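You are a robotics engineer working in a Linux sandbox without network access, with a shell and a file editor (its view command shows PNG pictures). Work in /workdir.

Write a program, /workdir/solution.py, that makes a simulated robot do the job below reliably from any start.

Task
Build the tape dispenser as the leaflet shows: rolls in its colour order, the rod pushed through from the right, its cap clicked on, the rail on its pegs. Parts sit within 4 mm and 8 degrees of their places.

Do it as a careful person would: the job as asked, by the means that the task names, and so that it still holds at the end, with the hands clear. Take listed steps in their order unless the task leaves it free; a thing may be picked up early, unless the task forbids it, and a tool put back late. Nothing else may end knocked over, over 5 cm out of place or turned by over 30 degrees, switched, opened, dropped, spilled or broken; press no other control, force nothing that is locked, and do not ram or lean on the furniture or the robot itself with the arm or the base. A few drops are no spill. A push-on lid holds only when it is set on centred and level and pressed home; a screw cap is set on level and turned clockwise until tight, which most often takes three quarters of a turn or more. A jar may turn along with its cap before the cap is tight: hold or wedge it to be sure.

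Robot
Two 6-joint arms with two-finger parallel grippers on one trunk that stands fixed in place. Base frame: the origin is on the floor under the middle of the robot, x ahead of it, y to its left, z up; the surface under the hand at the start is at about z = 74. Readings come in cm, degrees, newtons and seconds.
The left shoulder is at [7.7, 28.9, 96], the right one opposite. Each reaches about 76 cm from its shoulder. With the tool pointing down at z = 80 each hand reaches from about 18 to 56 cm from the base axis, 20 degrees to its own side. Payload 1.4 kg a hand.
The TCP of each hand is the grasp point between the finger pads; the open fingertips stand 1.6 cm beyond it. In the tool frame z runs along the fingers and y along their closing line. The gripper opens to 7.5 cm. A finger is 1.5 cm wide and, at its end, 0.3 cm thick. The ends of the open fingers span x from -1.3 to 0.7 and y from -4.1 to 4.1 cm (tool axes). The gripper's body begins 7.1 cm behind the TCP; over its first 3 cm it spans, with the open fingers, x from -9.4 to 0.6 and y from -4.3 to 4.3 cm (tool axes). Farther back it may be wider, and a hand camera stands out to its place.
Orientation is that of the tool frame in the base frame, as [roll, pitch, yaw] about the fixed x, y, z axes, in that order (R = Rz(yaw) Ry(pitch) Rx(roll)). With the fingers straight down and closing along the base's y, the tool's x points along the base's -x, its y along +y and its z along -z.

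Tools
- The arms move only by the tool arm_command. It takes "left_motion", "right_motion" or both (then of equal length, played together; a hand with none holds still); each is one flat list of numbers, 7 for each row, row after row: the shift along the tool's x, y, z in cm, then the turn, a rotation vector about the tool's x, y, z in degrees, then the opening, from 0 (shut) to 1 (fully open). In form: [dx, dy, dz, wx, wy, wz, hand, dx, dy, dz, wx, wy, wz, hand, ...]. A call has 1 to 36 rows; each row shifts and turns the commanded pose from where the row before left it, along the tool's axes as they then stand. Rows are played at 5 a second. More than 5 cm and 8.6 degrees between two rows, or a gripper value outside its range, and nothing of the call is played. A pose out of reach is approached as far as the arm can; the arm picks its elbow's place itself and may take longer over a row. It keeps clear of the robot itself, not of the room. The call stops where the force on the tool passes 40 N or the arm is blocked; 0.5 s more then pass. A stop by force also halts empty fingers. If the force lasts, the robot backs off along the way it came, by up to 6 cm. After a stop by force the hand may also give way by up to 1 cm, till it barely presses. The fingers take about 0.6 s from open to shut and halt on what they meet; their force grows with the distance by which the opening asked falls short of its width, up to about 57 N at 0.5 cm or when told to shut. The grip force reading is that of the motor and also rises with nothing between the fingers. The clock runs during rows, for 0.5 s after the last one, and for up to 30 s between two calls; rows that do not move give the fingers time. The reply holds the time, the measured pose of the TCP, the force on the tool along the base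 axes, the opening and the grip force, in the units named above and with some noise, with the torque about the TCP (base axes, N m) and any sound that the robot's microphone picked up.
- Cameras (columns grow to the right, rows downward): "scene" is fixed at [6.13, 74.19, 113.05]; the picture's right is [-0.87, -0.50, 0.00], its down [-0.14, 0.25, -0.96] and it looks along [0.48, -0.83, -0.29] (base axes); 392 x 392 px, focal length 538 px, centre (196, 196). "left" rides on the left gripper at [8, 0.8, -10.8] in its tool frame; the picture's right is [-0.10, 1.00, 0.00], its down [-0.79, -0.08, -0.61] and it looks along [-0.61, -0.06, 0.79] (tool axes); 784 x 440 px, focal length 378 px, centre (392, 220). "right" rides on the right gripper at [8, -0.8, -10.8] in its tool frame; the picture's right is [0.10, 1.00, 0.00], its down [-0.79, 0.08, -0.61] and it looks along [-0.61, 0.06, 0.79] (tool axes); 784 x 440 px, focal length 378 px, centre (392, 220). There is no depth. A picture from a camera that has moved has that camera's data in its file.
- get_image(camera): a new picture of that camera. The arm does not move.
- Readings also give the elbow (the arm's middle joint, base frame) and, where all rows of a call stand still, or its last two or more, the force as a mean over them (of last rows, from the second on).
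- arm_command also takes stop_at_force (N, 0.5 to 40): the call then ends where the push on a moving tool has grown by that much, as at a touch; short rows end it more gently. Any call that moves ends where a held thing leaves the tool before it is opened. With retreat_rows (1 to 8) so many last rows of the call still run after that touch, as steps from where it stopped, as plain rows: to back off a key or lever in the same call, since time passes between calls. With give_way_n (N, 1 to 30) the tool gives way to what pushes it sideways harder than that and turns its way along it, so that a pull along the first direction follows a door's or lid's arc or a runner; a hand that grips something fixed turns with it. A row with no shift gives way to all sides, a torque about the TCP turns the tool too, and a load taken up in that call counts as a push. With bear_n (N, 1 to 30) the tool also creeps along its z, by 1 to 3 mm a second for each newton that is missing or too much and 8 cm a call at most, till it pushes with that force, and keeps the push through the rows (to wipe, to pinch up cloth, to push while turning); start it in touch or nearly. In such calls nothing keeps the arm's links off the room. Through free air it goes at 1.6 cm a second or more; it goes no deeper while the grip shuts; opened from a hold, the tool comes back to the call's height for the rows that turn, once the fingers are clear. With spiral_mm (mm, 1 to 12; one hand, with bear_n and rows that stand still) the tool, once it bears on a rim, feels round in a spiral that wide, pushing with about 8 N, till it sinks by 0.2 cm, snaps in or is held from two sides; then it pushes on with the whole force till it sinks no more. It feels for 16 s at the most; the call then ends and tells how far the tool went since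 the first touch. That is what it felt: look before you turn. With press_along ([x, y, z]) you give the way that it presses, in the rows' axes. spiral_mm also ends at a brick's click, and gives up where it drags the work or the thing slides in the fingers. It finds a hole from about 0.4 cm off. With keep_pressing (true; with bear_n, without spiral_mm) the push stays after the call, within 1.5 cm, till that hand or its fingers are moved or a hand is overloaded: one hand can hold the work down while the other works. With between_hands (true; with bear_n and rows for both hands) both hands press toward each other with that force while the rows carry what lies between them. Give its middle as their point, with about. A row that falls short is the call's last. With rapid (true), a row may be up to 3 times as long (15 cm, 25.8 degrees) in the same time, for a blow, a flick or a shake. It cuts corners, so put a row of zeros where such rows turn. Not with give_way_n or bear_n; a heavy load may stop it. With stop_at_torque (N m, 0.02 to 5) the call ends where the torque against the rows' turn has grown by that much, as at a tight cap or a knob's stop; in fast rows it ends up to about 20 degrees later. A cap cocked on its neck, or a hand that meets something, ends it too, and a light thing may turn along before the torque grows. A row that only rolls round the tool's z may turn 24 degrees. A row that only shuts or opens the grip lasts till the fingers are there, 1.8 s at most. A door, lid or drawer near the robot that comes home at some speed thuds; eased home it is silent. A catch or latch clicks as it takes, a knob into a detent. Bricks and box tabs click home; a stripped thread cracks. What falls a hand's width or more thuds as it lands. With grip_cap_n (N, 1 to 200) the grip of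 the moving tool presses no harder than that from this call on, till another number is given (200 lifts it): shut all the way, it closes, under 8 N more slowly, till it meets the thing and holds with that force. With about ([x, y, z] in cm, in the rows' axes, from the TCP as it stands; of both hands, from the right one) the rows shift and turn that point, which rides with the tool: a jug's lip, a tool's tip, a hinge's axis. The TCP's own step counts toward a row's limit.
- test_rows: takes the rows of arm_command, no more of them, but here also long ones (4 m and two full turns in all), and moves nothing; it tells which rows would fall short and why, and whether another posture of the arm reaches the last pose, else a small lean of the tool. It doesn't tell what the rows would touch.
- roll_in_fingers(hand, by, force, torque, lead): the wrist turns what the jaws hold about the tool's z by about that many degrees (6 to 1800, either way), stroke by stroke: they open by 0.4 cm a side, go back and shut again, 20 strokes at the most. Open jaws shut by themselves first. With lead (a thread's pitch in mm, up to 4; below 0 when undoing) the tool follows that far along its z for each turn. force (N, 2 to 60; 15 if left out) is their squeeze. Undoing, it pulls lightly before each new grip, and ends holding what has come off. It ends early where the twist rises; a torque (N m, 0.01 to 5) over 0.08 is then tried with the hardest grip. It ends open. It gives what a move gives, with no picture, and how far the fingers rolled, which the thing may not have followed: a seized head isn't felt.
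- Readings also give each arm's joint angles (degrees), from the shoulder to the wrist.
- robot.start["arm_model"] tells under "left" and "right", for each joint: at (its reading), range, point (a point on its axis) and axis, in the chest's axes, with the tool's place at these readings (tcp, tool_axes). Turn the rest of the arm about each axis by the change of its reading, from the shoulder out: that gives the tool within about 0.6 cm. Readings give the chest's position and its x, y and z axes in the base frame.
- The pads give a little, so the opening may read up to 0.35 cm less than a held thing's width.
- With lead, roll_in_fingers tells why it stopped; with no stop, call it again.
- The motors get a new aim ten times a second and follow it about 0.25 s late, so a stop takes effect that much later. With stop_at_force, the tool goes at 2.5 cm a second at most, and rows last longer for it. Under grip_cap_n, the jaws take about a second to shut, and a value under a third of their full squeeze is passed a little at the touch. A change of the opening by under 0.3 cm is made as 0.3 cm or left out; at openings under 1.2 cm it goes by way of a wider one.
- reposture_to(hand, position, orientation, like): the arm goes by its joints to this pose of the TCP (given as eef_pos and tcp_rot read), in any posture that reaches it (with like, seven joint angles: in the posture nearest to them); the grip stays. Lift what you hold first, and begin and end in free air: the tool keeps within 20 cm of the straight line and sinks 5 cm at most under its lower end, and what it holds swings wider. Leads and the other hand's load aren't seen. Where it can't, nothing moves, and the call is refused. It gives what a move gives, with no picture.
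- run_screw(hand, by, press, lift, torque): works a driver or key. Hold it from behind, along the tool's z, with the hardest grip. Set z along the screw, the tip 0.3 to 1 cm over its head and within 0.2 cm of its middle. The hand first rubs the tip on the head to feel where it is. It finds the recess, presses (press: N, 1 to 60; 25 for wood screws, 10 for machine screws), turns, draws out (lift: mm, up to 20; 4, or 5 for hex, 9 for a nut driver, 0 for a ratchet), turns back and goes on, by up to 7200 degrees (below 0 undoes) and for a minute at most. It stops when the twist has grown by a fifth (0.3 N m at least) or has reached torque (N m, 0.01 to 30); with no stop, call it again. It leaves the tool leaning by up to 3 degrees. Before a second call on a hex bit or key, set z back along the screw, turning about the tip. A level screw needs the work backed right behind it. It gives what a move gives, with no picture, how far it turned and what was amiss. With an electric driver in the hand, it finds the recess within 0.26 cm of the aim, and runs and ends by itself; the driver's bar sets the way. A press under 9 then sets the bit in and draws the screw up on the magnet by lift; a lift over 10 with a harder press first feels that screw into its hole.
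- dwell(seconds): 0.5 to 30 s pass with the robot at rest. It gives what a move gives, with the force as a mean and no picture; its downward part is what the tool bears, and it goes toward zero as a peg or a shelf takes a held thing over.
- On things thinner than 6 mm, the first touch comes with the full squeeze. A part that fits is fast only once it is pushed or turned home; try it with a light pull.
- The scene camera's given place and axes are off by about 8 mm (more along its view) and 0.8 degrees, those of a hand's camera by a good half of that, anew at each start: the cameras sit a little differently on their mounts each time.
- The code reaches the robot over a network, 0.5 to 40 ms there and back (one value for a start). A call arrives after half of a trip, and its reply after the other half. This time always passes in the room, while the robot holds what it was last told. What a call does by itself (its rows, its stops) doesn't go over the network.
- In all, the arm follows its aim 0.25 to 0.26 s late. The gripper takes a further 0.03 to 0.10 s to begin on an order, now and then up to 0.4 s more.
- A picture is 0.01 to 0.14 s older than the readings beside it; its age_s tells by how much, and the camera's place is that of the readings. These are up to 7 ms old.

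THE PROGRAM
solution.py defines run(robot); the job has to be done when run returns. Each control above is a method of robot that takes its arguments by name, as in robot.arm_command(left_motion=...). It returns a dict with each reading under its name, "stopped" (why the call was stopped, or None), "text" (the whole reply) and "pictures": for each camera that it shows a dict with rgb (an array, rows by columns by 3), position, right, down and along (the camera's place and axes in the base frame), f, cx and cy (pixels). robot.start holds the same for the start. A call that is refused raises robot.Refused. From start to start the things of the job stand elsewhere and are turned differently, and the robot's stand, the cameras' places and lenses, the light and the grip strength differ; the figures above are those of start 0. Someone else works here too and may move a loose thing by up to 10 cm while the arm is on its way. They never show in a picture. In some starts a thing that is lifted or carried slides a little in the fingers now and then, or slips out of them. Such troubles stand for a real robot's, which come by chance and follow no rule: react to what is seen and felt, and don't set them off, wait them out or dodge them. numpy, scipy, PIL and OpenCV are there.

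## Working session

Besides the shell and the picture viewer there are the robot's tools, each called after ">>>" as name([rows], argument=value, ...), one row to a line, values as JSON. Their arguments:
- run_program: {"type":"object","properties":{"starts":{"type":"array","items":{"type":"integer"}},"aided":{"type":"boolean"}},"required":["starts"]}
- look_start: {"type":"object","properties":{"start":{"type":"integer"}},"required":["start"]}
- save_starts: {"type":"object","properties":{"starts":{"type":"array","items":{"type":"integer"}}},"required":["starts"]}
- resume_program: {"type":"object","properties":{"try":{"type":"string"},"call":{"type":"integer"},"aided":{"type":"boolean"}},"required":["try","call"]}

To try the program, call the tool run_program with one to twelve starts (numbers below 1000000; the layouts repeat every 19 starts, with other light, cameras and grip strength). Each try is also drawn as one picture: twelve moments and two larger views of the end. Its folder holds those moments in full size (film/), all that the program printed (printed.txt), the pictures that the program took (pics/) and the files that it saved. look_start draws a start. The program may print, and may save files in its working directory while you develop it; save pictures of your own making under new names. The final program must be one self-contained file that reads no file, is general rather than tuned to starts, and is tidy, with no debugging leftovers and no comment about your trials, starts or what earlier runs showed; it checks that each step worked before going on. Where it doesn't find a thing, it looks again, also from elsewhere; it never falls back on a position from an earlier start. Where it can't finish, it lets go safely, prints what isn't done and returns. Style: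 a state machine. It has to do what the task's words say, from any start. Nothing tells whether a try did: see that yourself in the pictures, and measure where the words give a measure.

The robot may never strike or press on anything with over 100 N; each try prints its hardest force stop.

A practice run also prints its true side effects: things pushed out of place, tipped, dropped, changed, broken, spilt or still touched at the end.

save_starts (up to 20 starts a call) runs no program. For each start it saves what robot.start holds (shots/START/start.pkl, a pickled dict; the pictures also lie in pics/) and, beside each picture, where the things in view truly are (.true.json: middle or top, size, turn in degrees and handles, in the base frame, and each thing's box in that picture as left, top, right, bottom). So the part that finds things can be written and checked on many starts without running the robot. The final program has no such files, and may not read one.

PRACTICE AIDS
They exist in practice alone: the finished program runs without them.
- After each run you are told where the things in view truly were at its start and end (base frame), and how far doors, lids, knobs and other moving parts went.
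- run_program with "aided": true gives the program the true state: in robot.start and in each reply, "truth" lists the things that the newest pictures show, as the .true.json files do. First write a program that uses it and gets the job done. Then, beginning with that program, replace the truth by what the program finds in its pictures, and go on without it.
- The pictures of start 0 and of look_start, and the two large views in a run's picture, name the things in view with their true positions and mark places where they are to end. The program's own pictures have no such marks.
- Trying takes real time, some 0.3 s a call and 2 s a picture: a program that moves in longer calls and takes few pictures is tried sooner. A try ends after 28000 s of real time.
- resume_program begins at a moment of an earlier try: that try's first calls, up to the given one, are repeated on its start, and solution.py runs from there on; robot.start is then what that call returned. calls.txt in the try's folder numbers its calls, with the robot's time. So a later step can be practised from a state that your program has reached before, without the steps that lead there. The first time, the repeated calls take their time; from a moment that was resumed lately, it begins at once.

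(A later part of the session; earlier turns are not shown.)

```bash
cd /workdir && cat src/j_job*
```

```text
# ---------------------------------------------------------------- the job

# Stations of the left hand, mirrored for the right: distance from the robot, place along the board, yaw and pitch.
BEARINGS = ((26, 26, 0, -5), (27, 34, 0, -5), (27, 18, 10, 0), (32, 38, 0, 0), (30, 42, -20, 0))
SURVEY = ((25, 8, -15, 0), (33, 18, -90, 0), (37, 33, -15, -10), (32, 42, -90, -5), (26, 28, 0, -5))
SEARCH = ((22, 14, -40, -20), (36, 8, 0, -10), (36, 24, -30, -10), (24, 36, 20, -15))
ROD_SHOWN = shift(0, -21, 2) @ ROD_SEAT
SITE_YAW = -5   # spares the right wrist while it holds the rod far out


class Job(Hands):
    """One method for each state."""

    def __init__(self, robot):
        super().__init__(robot)
        self.robot, self.order, self.lookouts = robot, None, []
        self.start = robot.start  #dev
        self.based = self.homed = self.clicked = self.checked = False
        self.drag, self.faults = 0.0, []
        self.head_grasp = Grasp(0, self.right, pinch((0, -10, -0.4), 90, 40, -12), 2.4, 4.0)
        self.cap_grasp = Grasp(0, self.left, pinch((0, 0.3, -0.4), -90, 45), 2.4, 4.0)

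    def begin(self):
        """Reads from the first pictures how the cameras sit on the hands."""
        for arm in self.arms:
            arm.find_mount(View(self.robot.start["pictures"][arm.hand]), 0.8)
        return "get_bearings"

    def get_bearings(self):
        """Ties both hand cameras to the board, from one station after another till their pictures are clear."""
        self.lookouts = []
        for arm in self.arms:
            for attempt, (x, y, yaw, pitch) in enumerate(BEARINGS):
                pose = shift(x, y * arm.side, 99) @ tool_axes(yaw * arm.side, pitch)
                arm.swing(arm.kin.inverse(pose), opening=OPEN if arm.mount is None else 0)
                if arm.mount is None:
                    arm.find_mount(arm.picture(), 0.8 - 0.04 * attempt)
                view = None if arm.mount is None else self.look(arm)
                if view and view.fixed:
                    self.lookouts.append(view)
                    break
            else:
                raise Trouble("the %s camera does not show its fingers and the board" % arm.hand)
        return "survey"

    def roaming(self):
        """The arms that hold nothing that is built in, or too long to be swung about."""
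        return [arm for arm in self.arms if not arm.load or arm.load.seat is None and arm.load is not self.rod]

    def survey(self):
        """Looks over the whole board with the free hands and finds every part."""
        views, self.lookouts = self.lookouts, []
        for arm in self.roaming():
            self.park(arm)
        for stations, least, margin in ((SURVEY, 0.6, 0), (SEARCH, 0.5, 10)):
            for arm in self.roaming():
                for x, y, yaw, pitch in stations:
                    point = shift(self.spot(x, 0)[0, 3], y * arm.side, 24 if arm.load else 20)
                    with contextlib.suppress(Trouble):
                        posture = self.nearest(arm, point @ tool_axes(yaw * arm.side, pitch))
                        self.travel(arm, posture, None if arm.load else 0)
                        views += [view for view in [self.look(arm)] if view.fixed]
                self.park(arm)
            self.check_parts(views)
            self.search(views, least, margin)
            if not self.lost():
                break
        else:
            raise Trouble("the %s is not to be seen" % self.lost()[0].name)
        self.racks = self.racks or [(Solid(part.rack), flat(*part.pose[:2, 3], yaw_of(part.pose)))
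                                    for part in self.parts if part.rack is not None]

    def read_leaflet(self):
        """Reads the colour order from the leaflet behind the board."""
        stations = (self.right, -14, 30), (self.right, -20, 26), (self.left, -6, 30), (self.left, 10, 34)
        for arm, y, distance in stations:
            self.watch(arm, (24, y, 6), 0, 35, distance, shift())
            self.order = leaflet_order(self.look(arm))
            self.park(arm)
            if self.order:
                return
        raise Trouble("the leaflet cannot be read")

    def check_parts(self, views):
        """Forgets every loose part that is not where it was, or where it was last meant to sit."""
        for part in self.parts:
            loose = part.seat is None or part is self.cap and not self.clicked
            if loose and all(arm.load is not part for arm in self.arms):
                try:
                    if part.seat is None and part.place is not None and self.base.pose is not None:
                        self.check_seat(part, part.place, views)
                    elif part.pose is not None:
                        self.relocate(part, views)
                except Trouble:
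                    part.pose = part.seat = part.place = None
                    self.set_base(self.base.pose)

    def site_cost(self, pose):
        """How ill a place suits the work on the base."""
        x, y, _ = apply(inverse(self.left.cal.robot), pose[:3, 3])
        block = BASE.at(pose)[:1]
        room = clearance(block, self.bodies([self.base, self.rail]), 2.5)
        blocked = clearance(block, RAIL.at(self.rail.pose)) < 2.5
        awkward = ((x - 32) / 4) ** 2 + ((y - 2.5) / 2.5) ** 2 + ((yaw_of(pose) - SITE_YAW) / 3) ** 2
        return awkward + (2.5 - room) ** 3 + 1.5 * blocked

    def place_base(self):
        """Brings the base square before the robot with its pegs in front; tells whether it is there."""
        sites = [self.spot(x, y, SITE_YAW) for x in range(28, 40) for y in range(0, 9)]
        costs = [self.site_cost(site) for site in sites]
        site = sites[np.argmin(costs)]
        good = self.site_cost(self.base.pose) < min(costs) + 1.2
        block = BASE.at(self.base.pose if good else site)[:1]
        note("site", site[:3, 3], min(costs), self.site_cost(self.base.pose))  #dev
        if clearance(block, RAIL.at(self.rail.pose)) < (1.8 if good else 2.5):
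            spots = self.free_spots(self.rail, range(22, 46, 2), range(-30, 40, 4), (0, 180), 3.5)
            goals = [(np.dot(apart(pose, self.rail.pose), (0.03, 0.003)) + 0.1 * max(pose[0, 3] - site[0, 3], 0), pose)
                     for pose in spots if clearance(block, RAIL.at(pose), 4) >= 3.5]
            self.convey(self.rail, self.handles(self.rail), sorted(goals, key=first)[:30], 30)
        elif not good:
            self.convey(self.base, self.handles(self.base), [(0, site)], 200)
        else:
            self.based = True

    def set_divider(self):
        """Stands the nearest divider in the rightmost free slot."""
        slot = min(y for y in SLOTS if not any(d.seat is not None and abs(d.seat[1, 3] - y) < 1 for d in self.dividers))
        part = min((d for d in self.dividers if d.seat is None), key=lambda d: d.pose[1, 3])
        seat = shift(AXIS_X, slot, AXIS_Z)
        over = shift(z=3.1) @ seat
        grasps = [Grasp(abs(pitch - 20) / 30, self.left, pinch((0, 0, 0.5), -90, pitch), 5.6, 7.0)
                  for pitch in (5, 20)]
        grasps += [Grasp(9, self.left, pinch((0, 0.2, 1), -90, 52), 5.6, 7.2)]   # for one that lies flat
        grasp = self.choose(part, grasps, [self.base.pose @ seat])
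        arm = grasp.arm
        self.take(part, grasp, 30, 2.5)
        self.travel(arm, arm.joints(self.base.pose @ shift(z=0.5) @ over @ grasp.tool))
        for aside in (shift(y=y) for y in (0, 0, 0.15, -0.15, 0.28, -0.28)):
            self.poise(arm, lambda: self.base.pose @ aside @ over, box((-2.8, 2.8), (0,), (-3.7, 0)), (0.1, 0.08, 0.3))
            if self.guide(arm, [shift(z=-0.15) @ aside @ seat], 2.5)[2] < 0.7:
                break
            self.guide(arm, [aside @ over], 3)
        else:
            raise Trouble("the divider does not go into its slot")
        self.let_go(arm, 5)
        self.check_seat(part, seat, [self.look(arm)])

    def set_roll(self):
        """Opens the gap between two loose dividers with a corner of the next roll, and lowers it into its cradle."""
        part, y = next((roll, y) for colour, y in zip(self.order[::-1], CRADLES[::-1]) for roll in self.rolls
                       if roll.name.startswith(colour) and roll.seat is None)

        def cornered(aside, height, tilt):
            return shift(AXIS_X, y + aside, TOP + height) @ spin(X, tilt) @ shift(0, 1.25, 2.2)

        over, low = cornered(-0.45, 0.7, 20), cornered(-1.25, -3.3, 0)
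        grasps = [Grasp(abs(pitch - 8) / 30, self.right, pinch((0, 0, 1.35), 0, pitch), 2.5, 4.2)
                  for pitch in (-5, 8, 20, 35)]
        grasp = self.choose(part, grasps, [self.base.pose @ over, self.base.pose @ low])
        arm = grasp.arm
        self.take(part, grasp, 15, 2.5)
        self.travel(arm, arm.joints(self.base.pose @ shift(z=0.7) @ over @ grasp.tool))
        for push in (2.1, 2.4, 2.7):
            self.poise(arm, lambda: self.base.pose @ over, [(0, -1.25, -2.2)], (0.25, 0.15, 0.25))
            opening = [cornered(-0.45, -0.55, 20), cornered(0.2 - push, -0.55, 20),
                       cornered(-push, -0.55, 0), cornered(-push, -1.3, 0)]
            if self.guide(arm, opening, 2.5)[2] < 0.6 and self.guide(arm, [cornered(-1.25, -2, 0), low], 2.5)[2] < 0.6:
                break
            arm.line(shift(z=TOP + 3.5 - (arm.pose @ arm.hold)[2, 3]) @ arm.pose)
        else:
            raise Trouble("the %s does not go between its dividers" % part.name)
        self.let_go(arm, 3)
        self.check_seat(part, shift(AXIS_X, y, ROLL_Z), [self.look(arm)])

    def row(self):
        """The built-in dividers from right to left."""
        return sorted(self.dividers, key=lambda part: part.place[1, 3])

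    def take_rod(self):
        """The left hand holds the rod while the right changes from a grasp that reaches it to one that threads it."""
        if self.left.load is not self.rod:
            grasps = [Grasp((20 - pitch + roll) / 40, self.right, pinch((0, -9.8, -0.5), 90, pitch, roll), 2.4, 4.0)
                      for pitch in (0, 10, 20) for roll in (0, 10)]
            grasp = self.choose(self.rod, grasps, [self.base.pose @ ROD_SHOWN])
            self.take(self.rod, grasp, 200, 3)
            self.travel(self.right, self.right.joints(self.base.pose @ ROD_SHOWN @ grasp.tool))
            self.sight_load(self.right, [self.look(self.right)])
            self.rod.spread = CARRIED
            self.seize(self.rod, Grasp(0, self.left, pinch((0, 7.5, -0.9), -90, 25), 1.0, 3.5), 200)
        if self.right.load:
            self.let_go(self.right, 3)
        self.seize(self.rod, self.head_grasp, 200)
        self.let_go(self.left, 3)

    def aim_rod(self):
        """Lines the rod up with the holes and feels its tip into the first."""
        arm, divider, before = self.right, self.row()[0], shift(y=-20.6) @ ROD_SEAT
        self.travel(arm, arm.joints(self.base.pose @ shift(0, -1, 0.5) @ before @ inverse(arm.hold)))
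        for height in (0, 0.18, -0.18):
            self.observe(self.left, (AXIS_X, -10, AXIS_Z), -10, 20, 22)
            self.poise(arm, lambda: self.base.pose @ shift(divider.seat[0, 3] - AXIS_X, 0, height) @ before,
                       [(0, 10.7, 0), (0, -9.7, 0)], [(0.12, 0.4, 0.12), (0.3, 0.4, 0.3)], 1.5 * Y, self.left)
            tru(self, "poised")  #dev
            if self.drive_rod(-18.5, divider, 4, height=height).short < 0.45:
                break
            self.guide(arm, [before], 3)
            self.let_go(self.left, 2.8)
        else:
            raise Trouble("the rod misses the first hole")
        self.rod.seat, self.rod.place, self.rod.spread = inverse(self.base.pose) @ self.rod.pose, ROD_SEAT, THREADED

    def steady(self, part):
        """Pinches a built-in divider by its top, which stands it upright."""
        arm = self.left
        grasp = Grasp(0, arm, pinch((0, 0, 2.5), 0, 10), 0.5, 3.0)
        if arm.load is not part:
            if arm.load:
                self.let_go(arm, 2.8)
            self.travel(arm, arm.joints(self.base.pose @ shift(z=2.8) @ part.place @ grasp.tool), grasp.opening)
            self.track_base([self.look(arm)])
            upright = self.base.pose @ part.place
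            lean = (apply(part.pose, 4.5 * Z) - apply(upright, 4.5 * Z))[:2]
            self.close_on(part, grasp, upright @ grasp.tool, shift(*lean, 2.8), 200)
            tru(self, "steady")  #dev

    def bear(self, arm, seat, sign=1):
        """A push, or pull, along the rod by the hand that holds its head or its cap."""
        middle = apply(arm.hold, (0, -9.7 if arm.load is self.rod else 0, 0))
        return Push(arm, self.base.pose @ seat @ inverse(arm.hold), middle, -sign * arm.side * self.base.pose[:3, 1])

    def sight_hands(self):
        """Looks where the base and the held parts have got to."""
        self.track_base([self.look(arm, free=not arm.load) for arm in self.arms])
        for arm in self.arms:
            if arm.load:
                self.check_grip(arm)
        tru(self, "relaxed")  #dev
        note("rod at", difference(self.base.pose @ ROD_SEAT, self.rod.pose) * [1, 1, 1, 57, 57, 57])  #dev

    def drive_rod(self, depth, divider, most, known=0.0, height=-0.05):
        """Moves the rod to so far beyond its seat while the left hand bears down on a divider, and so on the base."""
        self.steady(divider)
        sign = np.sign(depth - self.rod_depth())
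        down = self.base.pose[:3, :3] @ unit(np.array([0, -0.3 * sign, -1]))
        weight = Weight(self.left, self.left.pose, self.left.hold[:3, 3], down)
        press = Press(self.bear(self.right, shift(z=height) @ ROD_SEAT, sign), weight, 4)
        press.close(sign * depth, 1.5, most, known)
        self.sight_hands()
        return press

    def rod_depth(self):
        return (inverse(self.base.pose @ ROD_SEAT) @ self.rod.pose)[1, 3]

    def holes_passed(self):
        return int((SLOTS < ROD_SEAT[1, 3] + self.rod_depth() + 9.8).sum())

    def push_rod(self):
        """Pushes the rod through one more hole. It sits tight, and would lever a loose divider out of its slot."""
        self.hold_end(self.rod)
        passed, row = self.holes_passed(), self.row()
        depth, most = SLOTS[-1 - passed] + 1.7 - 10.7 - ROD_SEAT[1, 3], self.drag + 6 if passed else 26
        for divider in (row[max(passed - 1, 0)], row[passed]):
            press = self.drive_rod(depth, divider, most, self.drag)
            if self.holes_passed() > passed:
                self.drag = self.drag if passed else press.force
                return
            if passed:
                self.drive_rod(depth - 2.8, divider, most)
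        raise Trouble("the rod does not go through a hole")

    def home_rod(self):
        """Pushes the rod a little too far, since drawing it back rights the divider that it has dragged over."""
        self.hold_end(self.rod)
        for divider, extra in zip(self.row()[4:], (2, 5)):
            self.drive_rod(0.55, divider, self.drag + extra, self.drag)
            if self.rod_depth() > -0.15:
                break
        else:
            raise Trouble("the rod does not go home")
        for _ in range(2):
            if self.rod_depth() > 0.12:
                self.right.line(shift(*-(0.1 + self.rod_depth()) * self.base.pose[:3, 1]) @ self.right.pose, free=False)
                self.sight_hands()
        self.let_go(self.right, 3)
        self.let_go(self.left, 3)
        self.homed = True

    def headroom(self, arm, seat):
        """How far short of its seat the load must stop for the fingers to stay off the outer dividers."""
        outer = [body for y in SLOTS[[0, -1]] for body in DIVIDER.at(shift(AXIS_X, y, AXIS_Z))]
        return next(short for short in np.arange(0, 8, 0.1) if short > 7.8 or clearance(
            finger_solids(shift(y=arm.side * short) @ seat @ inverse(arm.hold), arm.width), outer, 0.1) >= 0.1)

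    def hold_end(self, part):
        """Takes the built-in rod by its head, or its cap, with the hand leaning away from the dividers."""
        grasp = self.head_grasp if part is self.rod else self.cap_grasp
        arm = grasp.arm
        if arm.load is part and self.headroom(arm, part.place) < 0.45:
            return
        if arm.load:
            self.let_go(arm, 3)
        self.seize(part, grasp, 200 if part is self.rod else 50)

    def rod_end(self):
        """The pose of the cap when it is home on the rod, as the rod lies in the last hole."""
        x, _, z = self.row()[-1].seat[:3, 3]
        return shift(x, CAP_SEAT[1, 3] + self.rod_depth(), z)

    def set_cap(self):
        """Slides the cap onto the rod's tip."""
        grasps = [Grasp(abs(36 - pitch) / 20, self.left, pinch((0, 0.35, pitch / 100 - 0.5), -90, pitch), 2.4, 4.0)
                  for pitch in (32, 36)]
        grasp = self.choose(self.cap, grasps, [self.base.pose @ CAP_SEAT])
        arm, before = grasp.arm, shift(y=2.4)
        self.hold_end(self.rod)
        self.take(self.cap, grasp, 50, 3)
        self.travel(arm, arm.joints(self.base.pose @ shift(0, 2.5, 0.5) @ before @ self.rod_end() @ grasp.tool))
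        for aside in (shift(x, 0, z) for x, z in ((0, 0.18), (0, 0.38), (0, -0.1), (0.25, 0.2), (-0.25, 0.2))):
            self.poise(arm, lambda: self.base.pose @ before @ aside @ self.rod_end(), [(0, -1.1, 0)],
                       (0.08, 0.3, 0.08), -1.5 * Y)
            tru(self, "poised")  #dev
            depth = -max(self.headroom(arm, CAP_SEAT) - 0.5 - self.rod_depth(), 0.2)
            if self.press_cap(aside @ self.rod_end(), depth, 10).short < 0.7:
                break
            self.guide(arm, [before @ self.rod_end()], 3)
        else:
            raise Trouble("the cap does not slide onto the rod")
        self.cap.seat, self.cap.place, self.cap.spread = inverse(self.base.pose) @ self.cap.pose, CAP_SEAT, CAPPED

    def press_cap(self, seat, depth, most):
        press = Press(self.bear(self.left, seat), self.bear(self.right, shift(y=self.rod_depth()) @ ROD_SEAT))
        press.close(depth, 1.4, most)
        self.clicked = press.snapped
        self.sight_hands()
        return press

    def click_cap(self):
        """Presses cap and head toward each other till the cap is heard to click."""
        self.hold_end(self.rod)
        self.hold_end(self.cap)
        self.press_cap(self.rod_end(), 1.5, 32)
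        if not self.clicked:
            raise Trouble("the cap does not click")

    def set_rail(self):
        """Lowers the rail onto its pegs, watched from the side by the other hand."""
        grasps = [Grasp(pitch / 30 + 3 - gap, arm, pinch((0, -y * arm.side, 0.55), -90 * arm.side, pitch), 1.4, gap)
                  for arm in self.arms for pitch, y in ((5, 0.5), (15, 1.25)) for gap in (3.0, 2.1)]
        grasp = self.choose(self.rail, grasps, [self.base.pose @ RAIL_SEAT])
        arm, watcher, over = grasp.arm, self.other(grasp.arm), shift(z=1.9) @ RAIL_SEAT
        self.take(self.rail, grasp, 40, 2.5)
        self.travel(arm, arm.joints(self.base.pose @ shift(-1.5, 0, 1) @ over @ grasp.tool))
        self.observe(watcher, (PEG_X, PEG_Y * watcher.side, 4), -55 * watcher.side, 35, 25)
        holes = box((0,), (-PEG_Y, PEG_Y), (-1.3,))
        for aside in (shift(x, y) for x, y in ((0, 0), (0, 0), (0, 0.12), (0, -0.12), (0.12, 0), (-0.12, 0))):
            self.poise(arm, lambda: self.base.pose @ aside @ over, holes, (0.08, 0.08, 0.25), watcher=watcher)
            tru(self, "poised")  #dev
            if self.guide(arm, [shift(z=0.1) @ aside @ RAIL_SEAT], 2)[2] < 0.4:
                break
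            self.guide(arm, [aside @ over], 3)
        else:
            raise Trouble("the rail misses its pegs")
        tru(self, "down")  #dev
        push = Push(arm, self.base.pose @ RAIL_SEAT @ inverse(arm.hold), arm.hold[:3, 3], -Z)
        for most in (4, 10, 18):
            Press(push).close(0.5, 2, most)
            if push.depth > -0.35:
                break
        else:
            self.guide(arm, [over], 3)
            raise Trouble("the rail does not go down on its pegs")
        self.let_go(arm, 4, 2.0)
        self.check_seat(self.rail, RAIL_SEAT, [self.look(arm), self.look(watcher)])
        self.checked = False

    def misplaced(self, arm):
        """Measures from above all that is built in, and tells which parts are not seen to sit in their places."""
        views, parts = [self.observe(arm, (-1.3, 0, AXIS_Z), 0, 5, 26)], set()
        self.track_base(views)
        tru(self, "inspect")  #dev
        for part in self.parts:
            if part.seat is not None:
                fit = self.fit_seat(part, views)
                far, angle = apart(self.base.pose @ part.place, fit.pose)
                note("final", part.name, difference(self.base.pose @ part.place, fit.pose) * [1, 1, 1, 57, 57, 57], fit.support, fit.count)  #dev
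                if fit.support > 0.5 and part in self.rolls:
                    self.book(part, fit.pose)
                least, tilt = (0.75, 2.5) if part is self.rail else (0.5, 8)   # a rail on one peg hardly tilts
                if fit.support < least or far > 0.4 or angle > tilt:
                    parts.add(part)
        return parts

    def askew(self, divider):
        """Whether a divider leans, or has let a roll stray toward it."""
        gap = min(abs(roll.seat[1, 3] - divider.place[1, 3]) for roll in self.rolls)
        return apart(divider.seat, divider.place)[1] > 2.5 or gap < PITCH / 2 - 0.3

    def inspect(self):
        """Stands leaning dividers upright, which centres the rolls too; what one camera doubts, the other looks at."""
        for arm in self.arms:
            if arm.load:
                self.let_go(arm, 4)
        self.park(self.right)
        untouched, doubtful = self.row(), self.misplaced(self.left)
        while any(map(self.askew, untouched)):
            divider = next(filter(self.askew, untouched))
            untouched.remove(divider)
            self.steady(divider)
            self.let_go(self.left, 2.8)
            doubtful = self.misplaced(self.left)
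        self.park(self.left)
        if doubtful:
            doubtful &= self.misplaced(self.right)
            self.park(self.right)
        if self.rail in doubtful:
            self.rail.pose = self.rail.seat = self.rail.place = None
            raise Trouble("the rail does not sit on both pegs")
        self.faults = ["the %s is not seen to sit in its place" % part.name for part in self.parts if part in doubtful]
        self.checked = True

    def lift_clear(self, arm):
        if self.height(arm, arm.q) < 10:
            arm.line(shift(z=10.5 - self.height(arm, arm.q)) @ arm.pose)

    def recover(self):
        """Frees the hands of what is lost or built in, but for a rod that needs support, and lifts them clear."""
        for arm in self.arms:
            if arm.load and not self.holds(arm):
                if arm.load.seat is None and self.other(arm).load is not arm.load:
                    arm.load.pose = None
                arm.load = None
                arm.grip(arm.grasp.opening)
        for arm in self.arms:
            if arm.load and arm.load.seat is not None and (arm.load is not self.rod or self.homed):
                self.let_go(arm, 4)
        if self.left.load and self.left.load is self.right.load:
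            self.let_go(self.left, 4)
        for arm in self.roaming():
            self.lift_clear(arm)
        return "survey"

    def give_up(self):
        """Sets down what the hands still carry, and lifts them clear."""
        for arm in self.arms:
            try:
                if arm.load and arm.load.seat is None:
                    self.put_down(arm)
            except (Trouble, self.robot.Refused) as trouble:
                print("put_down: %s" % trouble)
            try:
                if arm.load:
                    self.let_go(arm, 4)
                self.lift_clear(arm)
            except (Trouble, self.robot.Refused) as trouble:
                print("lift_clear: %s" % trouble)

    def next_state(self):
        if not self.order:
            return "read_leaflet"
        if not self.based:
            return "place_base"
        for state, parts in (("set_divider", self.dividers), ("set_roll", self.rolls)):
            if any(part.seat is None for part in parts):
                return state
        if self.rod.seat is None:
            straight = self.right.load is self.rod and apart(self.right.hold, inverse(self.head_grasp.tool))[1] < 4
            return "aim_rod" if straight and not self.left.load else "take_rod"
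        if not self.homed:
            return "push_rod" if self.holes_passed() < 5 else "home_rod"
        if self.cap.seat is None:
            return "set_cap"
        if not self.clicked:
            return "click_cap"
        if not self.checked:
            return "inspect"
        return "set_rail" if self.rail.seat is None else None

    def undone(self):
        steps = ["the %s is not built in" % part.name for part in self.parts[1:] if part.seat is None]
        steps += ["the rod is not home"] * (not self.homed) + ["the cap is not clicked on"] * (not self.clicked)
        return list(dict.fromkeys(steps + self.faults))

    def run(self, state="begin"):
        """Goes from state to state till all is done, or till one stage has taken too many tries."""
        tries = collections.Counter()
        while state:
            checkpoint(self, state)  #dev
            stage = sum(part.seat is not None for part in self.parts)
            tries[stage] += 1
            if tries[stage] > 32 or tries[stage, "troubles"] > 6:
                self.give_up()
                break
            try:
                state = getattr(self, state)() or self.next_state()
            except (Trouble, self.robot.Refused) as trouble:
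                note("TROUBLE", state, trouble)  #dev
                print("%s: %s" % (state, trouble))
                tries[stage, "troubles"] += 1
                state = "recover" if state != "get_bearings" else state
        print("Not done: %s." % "; ".join(self.undone()) if self.undone() else "The dispenser is built.")


def run(robot):
    Job(robot).run()
```

```bash
cd /workdir && cat src/i_hands.py
```

```text
# ---------------------------------------------------------------- handling parts

Grasp = collections.namedtuple("Grasp", "cost arm tool width opening")


def pinch(point, yaw, pitch, roll=0.0):
    """The tool's pose with the middle between its fingertips at a point."""
    return shift(*point) @ spin(Y, -roll) @ tool_axes(yaw, pitch) @ shift(z=-1.6)


def first(option):
    return option[0]


class Hands(Scene):
    """Taking, carrying and setting down."""

    def effort(self, grasp, pose):
        """How awkward it is to hold a part at this pose, and a little over it."""
        tool = pose @ grasp.tool
        postures = [grasp.arm.joints(shift(z=z) @ tool) for z in (0, 4) if tool[2, 2] < -0.5]
        return sum(map(grasp.arm.strain, postures)) if postures and all(q is not None for q in postures) else np.inf

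    def fits_round(self, grasp, pose):
        """Whether the open hand has room round a part that lies at this pose."""
        q = grasp.arm.joints(pose @ grasp.tool)
        return self.room(grasp.arm, q, grasp.opening, alone=True, enough=0.5) > 0.03

    def approaches(self, grasp, poses):
        """Those of the poses at which a hand can take a part like that, with their cost, the easiest first."""
        options = sorted(((self.effort(grasp, pose) + 4 * (1 - pose[2, 2]), pose) for pose in poses), key=first)
        return ((cost, pose) for cost, pose in options if cost < np.inf and self.fits_round(grasp, pose))

    def choose(self, part, grasps, goals):
        """The easiest grasp that serves where the part lies and at all the goals; failing one, it is laid down anew."""
        for arm in self.arms:
            if arm.load is part:
                return arm.grasp
        grasps = [grasp._replace(cost=grasp.cost + sum(self.effort(grasp, goal) for goal in goals)) for grasp in grasps]
        grasps = [grasp for grasp in grasps if grasp.cost < np.inf]
        for _ in range(3 if grasps else 0):
            options = [(cost + grasp.cost, pose, grasp)
                       for grasp in grasps for cost, pose in self.approaches(grasp, part.alike())]
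            if options:
                _, part.pose, grasp = min(options, key=first)
                note("chose", part.name, grasp.arm.hand, _, grasp.cost)  #dev
                return grasp
            spots = itertools.islice(self.handy_spots(part, grasps), 200 if part.round else 30)
            self.convey(part, self.handles(part), list(spots), 15)
        raise Trouble("no hand can take the %s as it lies" % part.name)

    def handy_spots(self, part, grasps):
        """Free spots, with their cost and the best first, at and round which one of the grasps can take the part."""
        spots = self.spots(part, range(27, 50, 2), range(-27, 40, 3), range(0, 360, 15))
        costs = [min(self.effort(grasp, spot) for grasp in grasps) + 0.02 * apart(spot, part.pose)[0] for spot in spots]
        for cost, spot in sorted(zip(costs, spots), key=first):
            about = [shift(*way) @ spot for way in box((-0.5, 0.5), (-0.5, 0.5), (0,))]
            if cost < np.inf and self.is_free(part, spot, 1.5) and all(
                    any(any(self.approaches(grasp, [pose])) for grasp in grasps) for pose in about):
                yield cost, spot

    def handles(self, part):
        """All the grasps by which a loose part can be moved about or tipped over."""
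        def either_way(cost, point, yaw, pitches, width, opening):
            return [Grasp(cost + abs(pitch) / 60, arm, pinch(point, yaw + turned, pitch), width, opening)
                    for arm in self.arms for turned in (0, 180) for pitch in pitches]

        if part is self.base:
            across = [grasp for y in CRADLES[1:4]
                      for grasp in either_way(abs(y) / 3, (AXIS_X, y, DECK + 0.45), 90, (0, 20, 35), 4.94, 6.6)]
            return across + either_way(1.5, (-0.4, 0, DECK + 0.45), 0, (0, 20, 35), 2.5, 3.0)
        if part is self.rail:
            return either_way(0, (0, 0, 0), 90, (-10, 10, 30), 1.4, 3.2)
        if part is self.rod:
            return either_way(0, (0, -3, -0.6), 90, (0, 20), 1.0, 3.0)
        if part is self.cap:
            return (either_way(0, (0, 0, -0.4), 90, (10,), 2.4, 4.0)
                    + either_way(0, (0, 0, 0), 90, (-40, 50, 90), 2.4, 4.0))
        if part in self.rolls:
            return (either_way(0, (0, 0, 1.35), 0, (0, 20, 40), 2.5, 4.2)
                    + either_way(0, (0, 0, 0), 90, (-40, 50, 90), 4.4, 6.2))
        return [grasp._replace(tool=spin(X, -90) @ grasp.tool) for pitch in (0, -15, 15)
                for grasp in either_way(0, (0, 0, abs(pitch) / 100 - 0.13), 90, (pitch,), 5.6, 7.2)]

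    def slid(self, part, fit, views):
        """Whether a long part fits better farther along its length, which its sides do not tell."""
        rivals = (self.fit(part, fit.pose @ shift(y=steps * PITCH), ALONG, views) for steps in (-3, -2, -1, 1, 2, 3))
        long = part in (self.base, self.rod, self.rail) and self.lies(part)
        rivals = list(rivals) if long else []  #dev
        if long: note("slid", fit.evidence, *[rival.evidence for rival in rivals])  #dev
        return long and any(rival.evidence > fit.evidence + 10 for rival in rivals)

    def lies(self, part):
        return part.seat is None and all(arm.load is not part for arm in self.arms)

    def relocate(self, part, views, leeway=2.0):
        """Corrects the pose of a part that is within some leeway of where it was thought to be."""
        if part.seat is not None:
            self.track_base(views)
        adrift = not any(view.fixed for view in views)
        fit = self.fit(part, part.pose, np.hypot(part.spread, ADRIFT if adrift else 0), views)
        note("relocate", part.name, difference(part.pose, fit.pose) * [1, 1, 1, 57, 57, 57], fit.support, fit.count)  #dev
        if fit.support < 0.5 and fit.count < 25:   # hidden, or all but
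            return
        if fit.support < 0.5 or apart(part.pose, fit.pose)[0] > leeway + adrift or self.slid(part, fit, views):
            raise Trouble("the %s is not where it was" % part.name)
        if part is self.base:
            self.set_base(fit.pose)
        self.book(part, fit.pose)

    def track_base(self, views):
        """Follows the base and the lean of its dividers, as far as these pictures show them."""
        def fit_all(spread):
            base = self.fit(self.base, self.base.pose, spread, views)
            return [base] + [self.fit_seat(part, views, base.pose if base.sure else None) for part in dividers]

        def evidence(fits):
            return sum(fit.evidence for fit in fits)

        dividers = [part for part in self.dividers if part.seat is not None]
        fits = fit_all(STILL)
        if fits[0].support < 0.75:
            moved = fit_all(self.base.spread)
            if moved[0].sure and evidence(moved) > evidence(fits) + 10:
                fits = moved
        note("track", difference(self.base.pose, fits[0].pose)[[0, 1, 5]] * [1, 1, 57], fits[0].support, fits[0].count)  #dev
        LOG[-1] += " " + " ".join("%.1f/%.2f" % (np.degrees(rotvec(f.pose[:3, :3])[0]), f.support) for f in fits[1:])  #dev
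        if evidence(fits) < 0:
            raise Trouble("the base is not where it was")
        if fits[0].sure:
            self.set_base(fits[0].pose)
        for part, fit in zip(dividers, fits[1:]):
            if fit.sure:
                self.book(part, fit.pose)

    def seize(self, part, grasp, force):
        """Closes a hand on a part, from above and after a last look at it."""
        arm = grasp.arm
        top = max(highest(part.shape.at(part.pose)), 1.5)
        rise = shift(z=top + 1.5 - lowest(finger_solids(part.pose @ grasp.tool, 0)))
        for _ in range(3):
            self.travel(arm, arm.joints(rise @ part.pose @ grasp.tool), grasp.opening)
            self.relocate(part, [self.look(arm)], 0.7 if self.lies(part) else 2.5)
            if apart(arm.pose, rise @ part.pose @ grasp.tool)[0] < 2:
                break
        return self.close_on(part, grasp, part.pose @ grasp.tool, rise, force)

    def close_on(self, part, grasp, tool, rise, force):
        arm = grasp.arm
        arm.arrive(rise @ tool)
        arm.line(tool, free=False)
        note("at grasp", difference(tool, arm.pose) * [1, 1, 1, 57, 57, 57])  #dev
        if arm.pose[2, 3] - tool[2, 3] > 0.45 or apart(tool, arm.pose)[0] > (0.5 if part.seat is None else 0.8):
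            arm.line(rise @ tool)
            raise Trouble("the fingers did not get round the %s" % part.name)
        for _ in range(3):
            miss = difference(np.eye(4), inverse(tool) @ arm.pose) * [1, 0, 1, 0, 1, 0]
            arm.grip(0, force)
            if arm.width < grasp.width + 0.2:
                break
            note("too wide", arm.width)  #dev
            arm.grip(grasp.opening)   # the fingertips have closed on the rack
            arm.line(shift(z=0.2) @ arm.pose, free=False)
        arm.load, arm.hold, arm.grasp = part, inverse(grasp.tool @ nudge(np.eye(4), miss)), grasp
        note("gripped", arm.width, arm.reply[arm.hand + '_grip_force'], difference(tool, arm.pose) * [1, 1, 1, 57, 57, 57])  #dev
        self.check_grip(arm)
        arm.lag.doubt(0.5)
        return tool

    def take(self, part, grasp, force, lift):
        arm = grasp.arm
        if arm.load is part:
            return
        if not self.other(arm).load:
            self.park(self.other(arm))
        tool = self.seize(part, grasp, force)
        arm.origin = part.pose
        arm.reach(shift(z=lift) @ tool, 0.5)
        note("lifted", arm.width, difference(shift(z=lift) @ tool, arm.pose) * [1, 1, 1, 57, 57, 57], arm.reply[arm.hand + "_wrist_force"])  #dev
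        self.check_grip(arm)

    def holds(self, arm):
        return -0.55 < arm.width - arm.grasp.width < 0.35

    def check_grip(self, arm):
        self.book(arm.load, arm.pose @ arm.hold)
        if not self.holds(arm):
            raise Trouble("the %s is not in the fingers" % arm.load.name)

    def let_go(self, arm, rise, opening=None):
        """Opens the fingers a little and draws the hand up."""
        self.book(arm.load, arm.pose @ arm.hold)
        arm.relax()
        arm.grip(opening or arm.grasp.opening)
        arm.lag.doubt(0.5)
        arm.load = None
        arm.line(shift(z=rise) @ arm.pose)

    def sight_load(self, arm, views):
        """Corrects how the load sits in the fingers."""
        axes = arm.hold[:3, :3].T ** 2
        spread = np.r_[axes @ (0.35, 0.12, 0.35), axes @ (2, 5, 2)]
        fit = self.fit(arm.load, arm.pose @ arm.hold, spread, views, inverse(arm.hold)[:3, 3])
        note("hold", difference(arm.pose @ arm.hold, fit.pose) * [1, 1, 1, 57, 57, 57], fit.support, fit.count)  #dev
        if fit.support < 0.5:
            raise Trouble("the %s does not show in the fingers" % arm.load.name)
        arm.hold, arm.load.pose = inverse(arm.pose) @ fit.pose, fit.pose

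    def poise(self, arm, goal, points, tolerance, way=-1.5 * Z, watcher=None):
        """Brings the load by eye to a pose, asked for anew after each look, until these points of it are right.

        Later corrections go only half the way, so that the hand does not chase the scatter of its looks.
        """
        def miss(aim):
            return np.abs((apply(inverse(aim) @ arm.pose @ arm.hold, points) - points) / tolerance).max()

        for attempt in range(8):
            self.check_grip(arm)
            views = [self.look(arm)] + ([self.look(watcher)] if watcher else [])
            self.sight_load(arm, views)
            self.track_base(views)
            note("poise", (apply(inverse(goal()) @ arm.pose @ arm.hold, points) - points).ravel())  #dev
            if attempt and miss(goal()) < 1.1 + 0.07 * attempt ** 2:
                return
            aim = nudge(goal(), difference(goal(), arm.load.pose) * (0.5 if attempt > 1 else 0))
            for _ in range(6):
                arm.arrive(aim @ inverse(arm.hold), way)
                note("  trim", miss(aim), 0)  #dev
                if miss(aim) < 0.9:
                    break
        raise Trouble("the %s cannot be held steady over its place" % arm.load.name)

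    def guide(self, arm, seats, speed):
        """Leads the load through poses on the base, and tells by how much it misses the last."""
        poses = [arm.pose] + [self.base.pose @ seat @ inverse(arm.hold) for seat in seats]
        steps = [step for a, b in zip(poses, poses[1:]) for step in between(a, b, speed)]
        arm.follow(arm.through(poses[:1] + steps), free=False)
        miss = difference(self.base.pose @ seats[-1], arm.pose @ arm.hold)
        note("guided", miss * [1, 1, 1, 57, 57, 57])  #dev
        return miss[:3]

    def fit_seat(self, part, views, base=None):
        """How a part sits near its place on the base."""
        expected = (self.base.pose if base is None else base) @ part.place
        if part in self.dividers:
            return self.fit(part, expected, LEAN, views, HINGE)
        return self.fit(part, expected, CRADLED if part in self.rolls else SEATED, views)

    def check_seat(self, part, place, views):
        """Looks whether a part sits in its place on the base, and books it as built in."""
        part.place = place
        self.track_base(views)
        fit = self.fit_seat(part, views)
        far, angle = apart(self.base.pose @ place, fit.pose)
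        note("seated", part.name, difference(self.base.pose @ place, fit.pose) * [1, 1, 1, 57, 57, 57], fit.support, fit.count)  #dev
        if fit.support < 0.5 or far > (0.6 if part in self.rolls else 0.45) or angle > 8:
            raise Trouble("the %s does not sit in its place" % part.name)
        part.pose, part.seat = fit.pose, inverse(self.base.pose) @ fit.pose

    def carriage(self, part, grasp, start, goal):
        """The lowest clear way of a part to a goal on the mat, as a list of its poses."""
        arm, way, up = grasp.arm, goal[:3, 3] - start[:3, 3], start[:3, :3] @ goal[2, :3]
        tilt = unit(cross(up, Z)) * np.arccos(min(up[2], 1))
        short = wrap(yaw_of(goal @ inverse(frame(turn(tilt)) @ start)))
        for height, angle in itertools.product((2.2, 3.2, 4.8, 6.4, 9.2), (short, short - np.copysign(360, short))):
            count = int(max(np.linalg.norm(way) / 1.2, (abs(angle) + np.degrees(np.linalg.norm(tilt))) / 4)) + 4
            poses = [frame(turn(np.radians(s * angle) * Z) @ turn(s * tilt) @ start[:3, :3],
                           start[:3, 3] + s * way + height * Z) for s in np.linspace(0, 1, count)]
            path = [arm.joints(pose @ grasp.tool) for pose in poses]
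            if all(q is not None for q in path) and np.abs(np.diff(path, axis=0)).max() < 15 and all(
                    self.room(arm, q, grasp.width, (part, inverse(grasp.tool)), True, 1.4) > 1.3 for q in path[::2]):
                return poses
        return None

    def spots(self, part, xs, ys, yaws, rest=None):
        """Poses in which a part lies on the mat; what can roll stays away from the rim."""
        rest = frame((part.laid[0] if rest is None else rest)[:3, :3])
        rest[2, 3] = -lowest(part.shape.at(rest))
        poses = [self.spot(x, y, yaw) @ rest for x, y, yaw in itertools.product(xs, ys, yaws)]
        bounds = BOARD + 0.5 - 4 * part.round
        return [pose for pose in poses if (np.abs(apply(pose, part.shape.points)[:, :2]) < bounds).all()]

    def is_free(self, part, pose, gap):
        return clearance(part.shape.at(pose)[:2], self.bodies([part]) + [self.leaflet], gap) >= gap

    def free_spots(self, part, xs, ys, yaws, gap, rest=None):
        return [pose for pose in self.spots(part, xs, ys, yaws, rest) if self.is_free(part, pose, gap)]

    def put_down(self, arm):
        """Puts the load back where it was taken from, or else on a free spot."""
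        part, grasp = arm.load, arm.grasp._replace(tool=inverse(arm.hold))
        spots = self.free_spots(part, range(26, 46, 4), range(-32, 33, 8), (yaw_of(part.pose),), 2)
        for pose in [arm.origin] * (arm.origin is not None) + spots:
            reached = self.effort(grasp, pose) < np.inf
            if reached and (pose is arm.origin or self.fits_round(grasp, shift(z=0.2) @ pose)):
                with contextlib.suppress(Trouble):
                    self.travel(arm, arm.joints(shift(z=4) @ pose @ grasp.tool))
                    arm.arrive(shift(z=2) @ pose @ grasp.tool)
                    arm.line(pose @ grasp.tool, free=False)
                    return
        arm.line(shift(z=-self.height(arm, arm.q)) @ arm.pose, free=False, stop_at_force=20)

    def convey(self, part, grasps, goals, force):
        """Carries a part to the cheapest (cost, pose) goal, or to a stop from where another grasp gets there."""
        def stops():
            onward, lie = np.min([costs for costs, _ in ends], axis=0), min(itertools.chain(*starts), key=first)[1]
            xs = range(31 if part.round else 28, 46, 3)
            for pose in self.free_spots(part, xs, range(-30, 32, 4), range(0, 360, 30), 1.2, lie):
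                there = efforts(pose)
                cramped = part.round and 6 - clearance(part.shape.at(pose), self.bodies([part]), 6)
                yield there + (there + onward).min() + 0.03 * apart(pose, goals[0][1])[0] + cramped, pose

        def efforts(pose):
            return np.array([grasp.cost / 2 + self.effort(grasp, pose) for grasp in grasps])

        starts = [list(self.approaches(grasp, part.alike())) for grasp in grasps]
        ends = [(cost + efforts(pose), pose) for cost, pose in goals]
        for targets in (ends, stops()) if goals and any(starts) else ():
            options = [(before + cost + grasp.cost / 2 + part.round * apart(start, goal)[1] / 30, grasp, start, goal)
                       for costs, goal in targets for cost, grasp, ways in zip(costs, grasps, starts) if cost < np.inf
                       for before, start in ways]
            roomy = (option for option in sorted(options, key=first)[:800] if self.fits_round(option[1], option[3]))
            for _, grasp, start, goal in itertools.islice(roomy, 25):
                poses = self.carriage(part, grasp, start, goal)
                if poses:
                    note("convey", part.name, grasp.arm.hand, _, grasp.cost, grasp.width, goal[:3, 3], yaw_of(goal), poses[0][2, 3])  #dev
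                    part.pose = start
                    return self.carry(part, grasp, poses, goal, force)
        raise Trouble("there is no way to carry the %s" % part.name)

    def carry(self, part, grasp, poses, goal, force):
        """Carries a part in short stretches, so as to feel in time what it meets; then it is put back."""
        arm, unloaded = grasp.arm, grasp.arm.lag.at(0)
        try:
            self.take(part, grasp, force, poses[0][2, 3] - part.pose[2, 3])
            path = arm.through([pose @ grasp.tool for pose in poses])
            for stretch in np.array_split(path, len(path) // 7 + 1):
                arm.follow(stretch)
                self.check_grip(arm)
            arm.reach(poses[-1] @ grasp.tool, 0.4)
        except Trouble:
            if arm.load and self.holds(arm):
                self.put_down(arm)
                self.let_go(arm, 4)
            raise
        arm.line(goal @ grasp.tool, free=False)
        arm.lag.bias = unloaded
        note("down", difference(goal @ grasp.tool, arm.pose) * [1, 1, 1, 57, 57, 57])  #dev
        self.let_go(arm, 4)
        _, _, part.spread = min(part.rests[::-1], key=lambda rest: np.linalg.norm(np.abs(rest[0][2]) - np.abs(goal[2])))
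        part.pose = goal
        self.relocate(part, [self.look(arm)])
```

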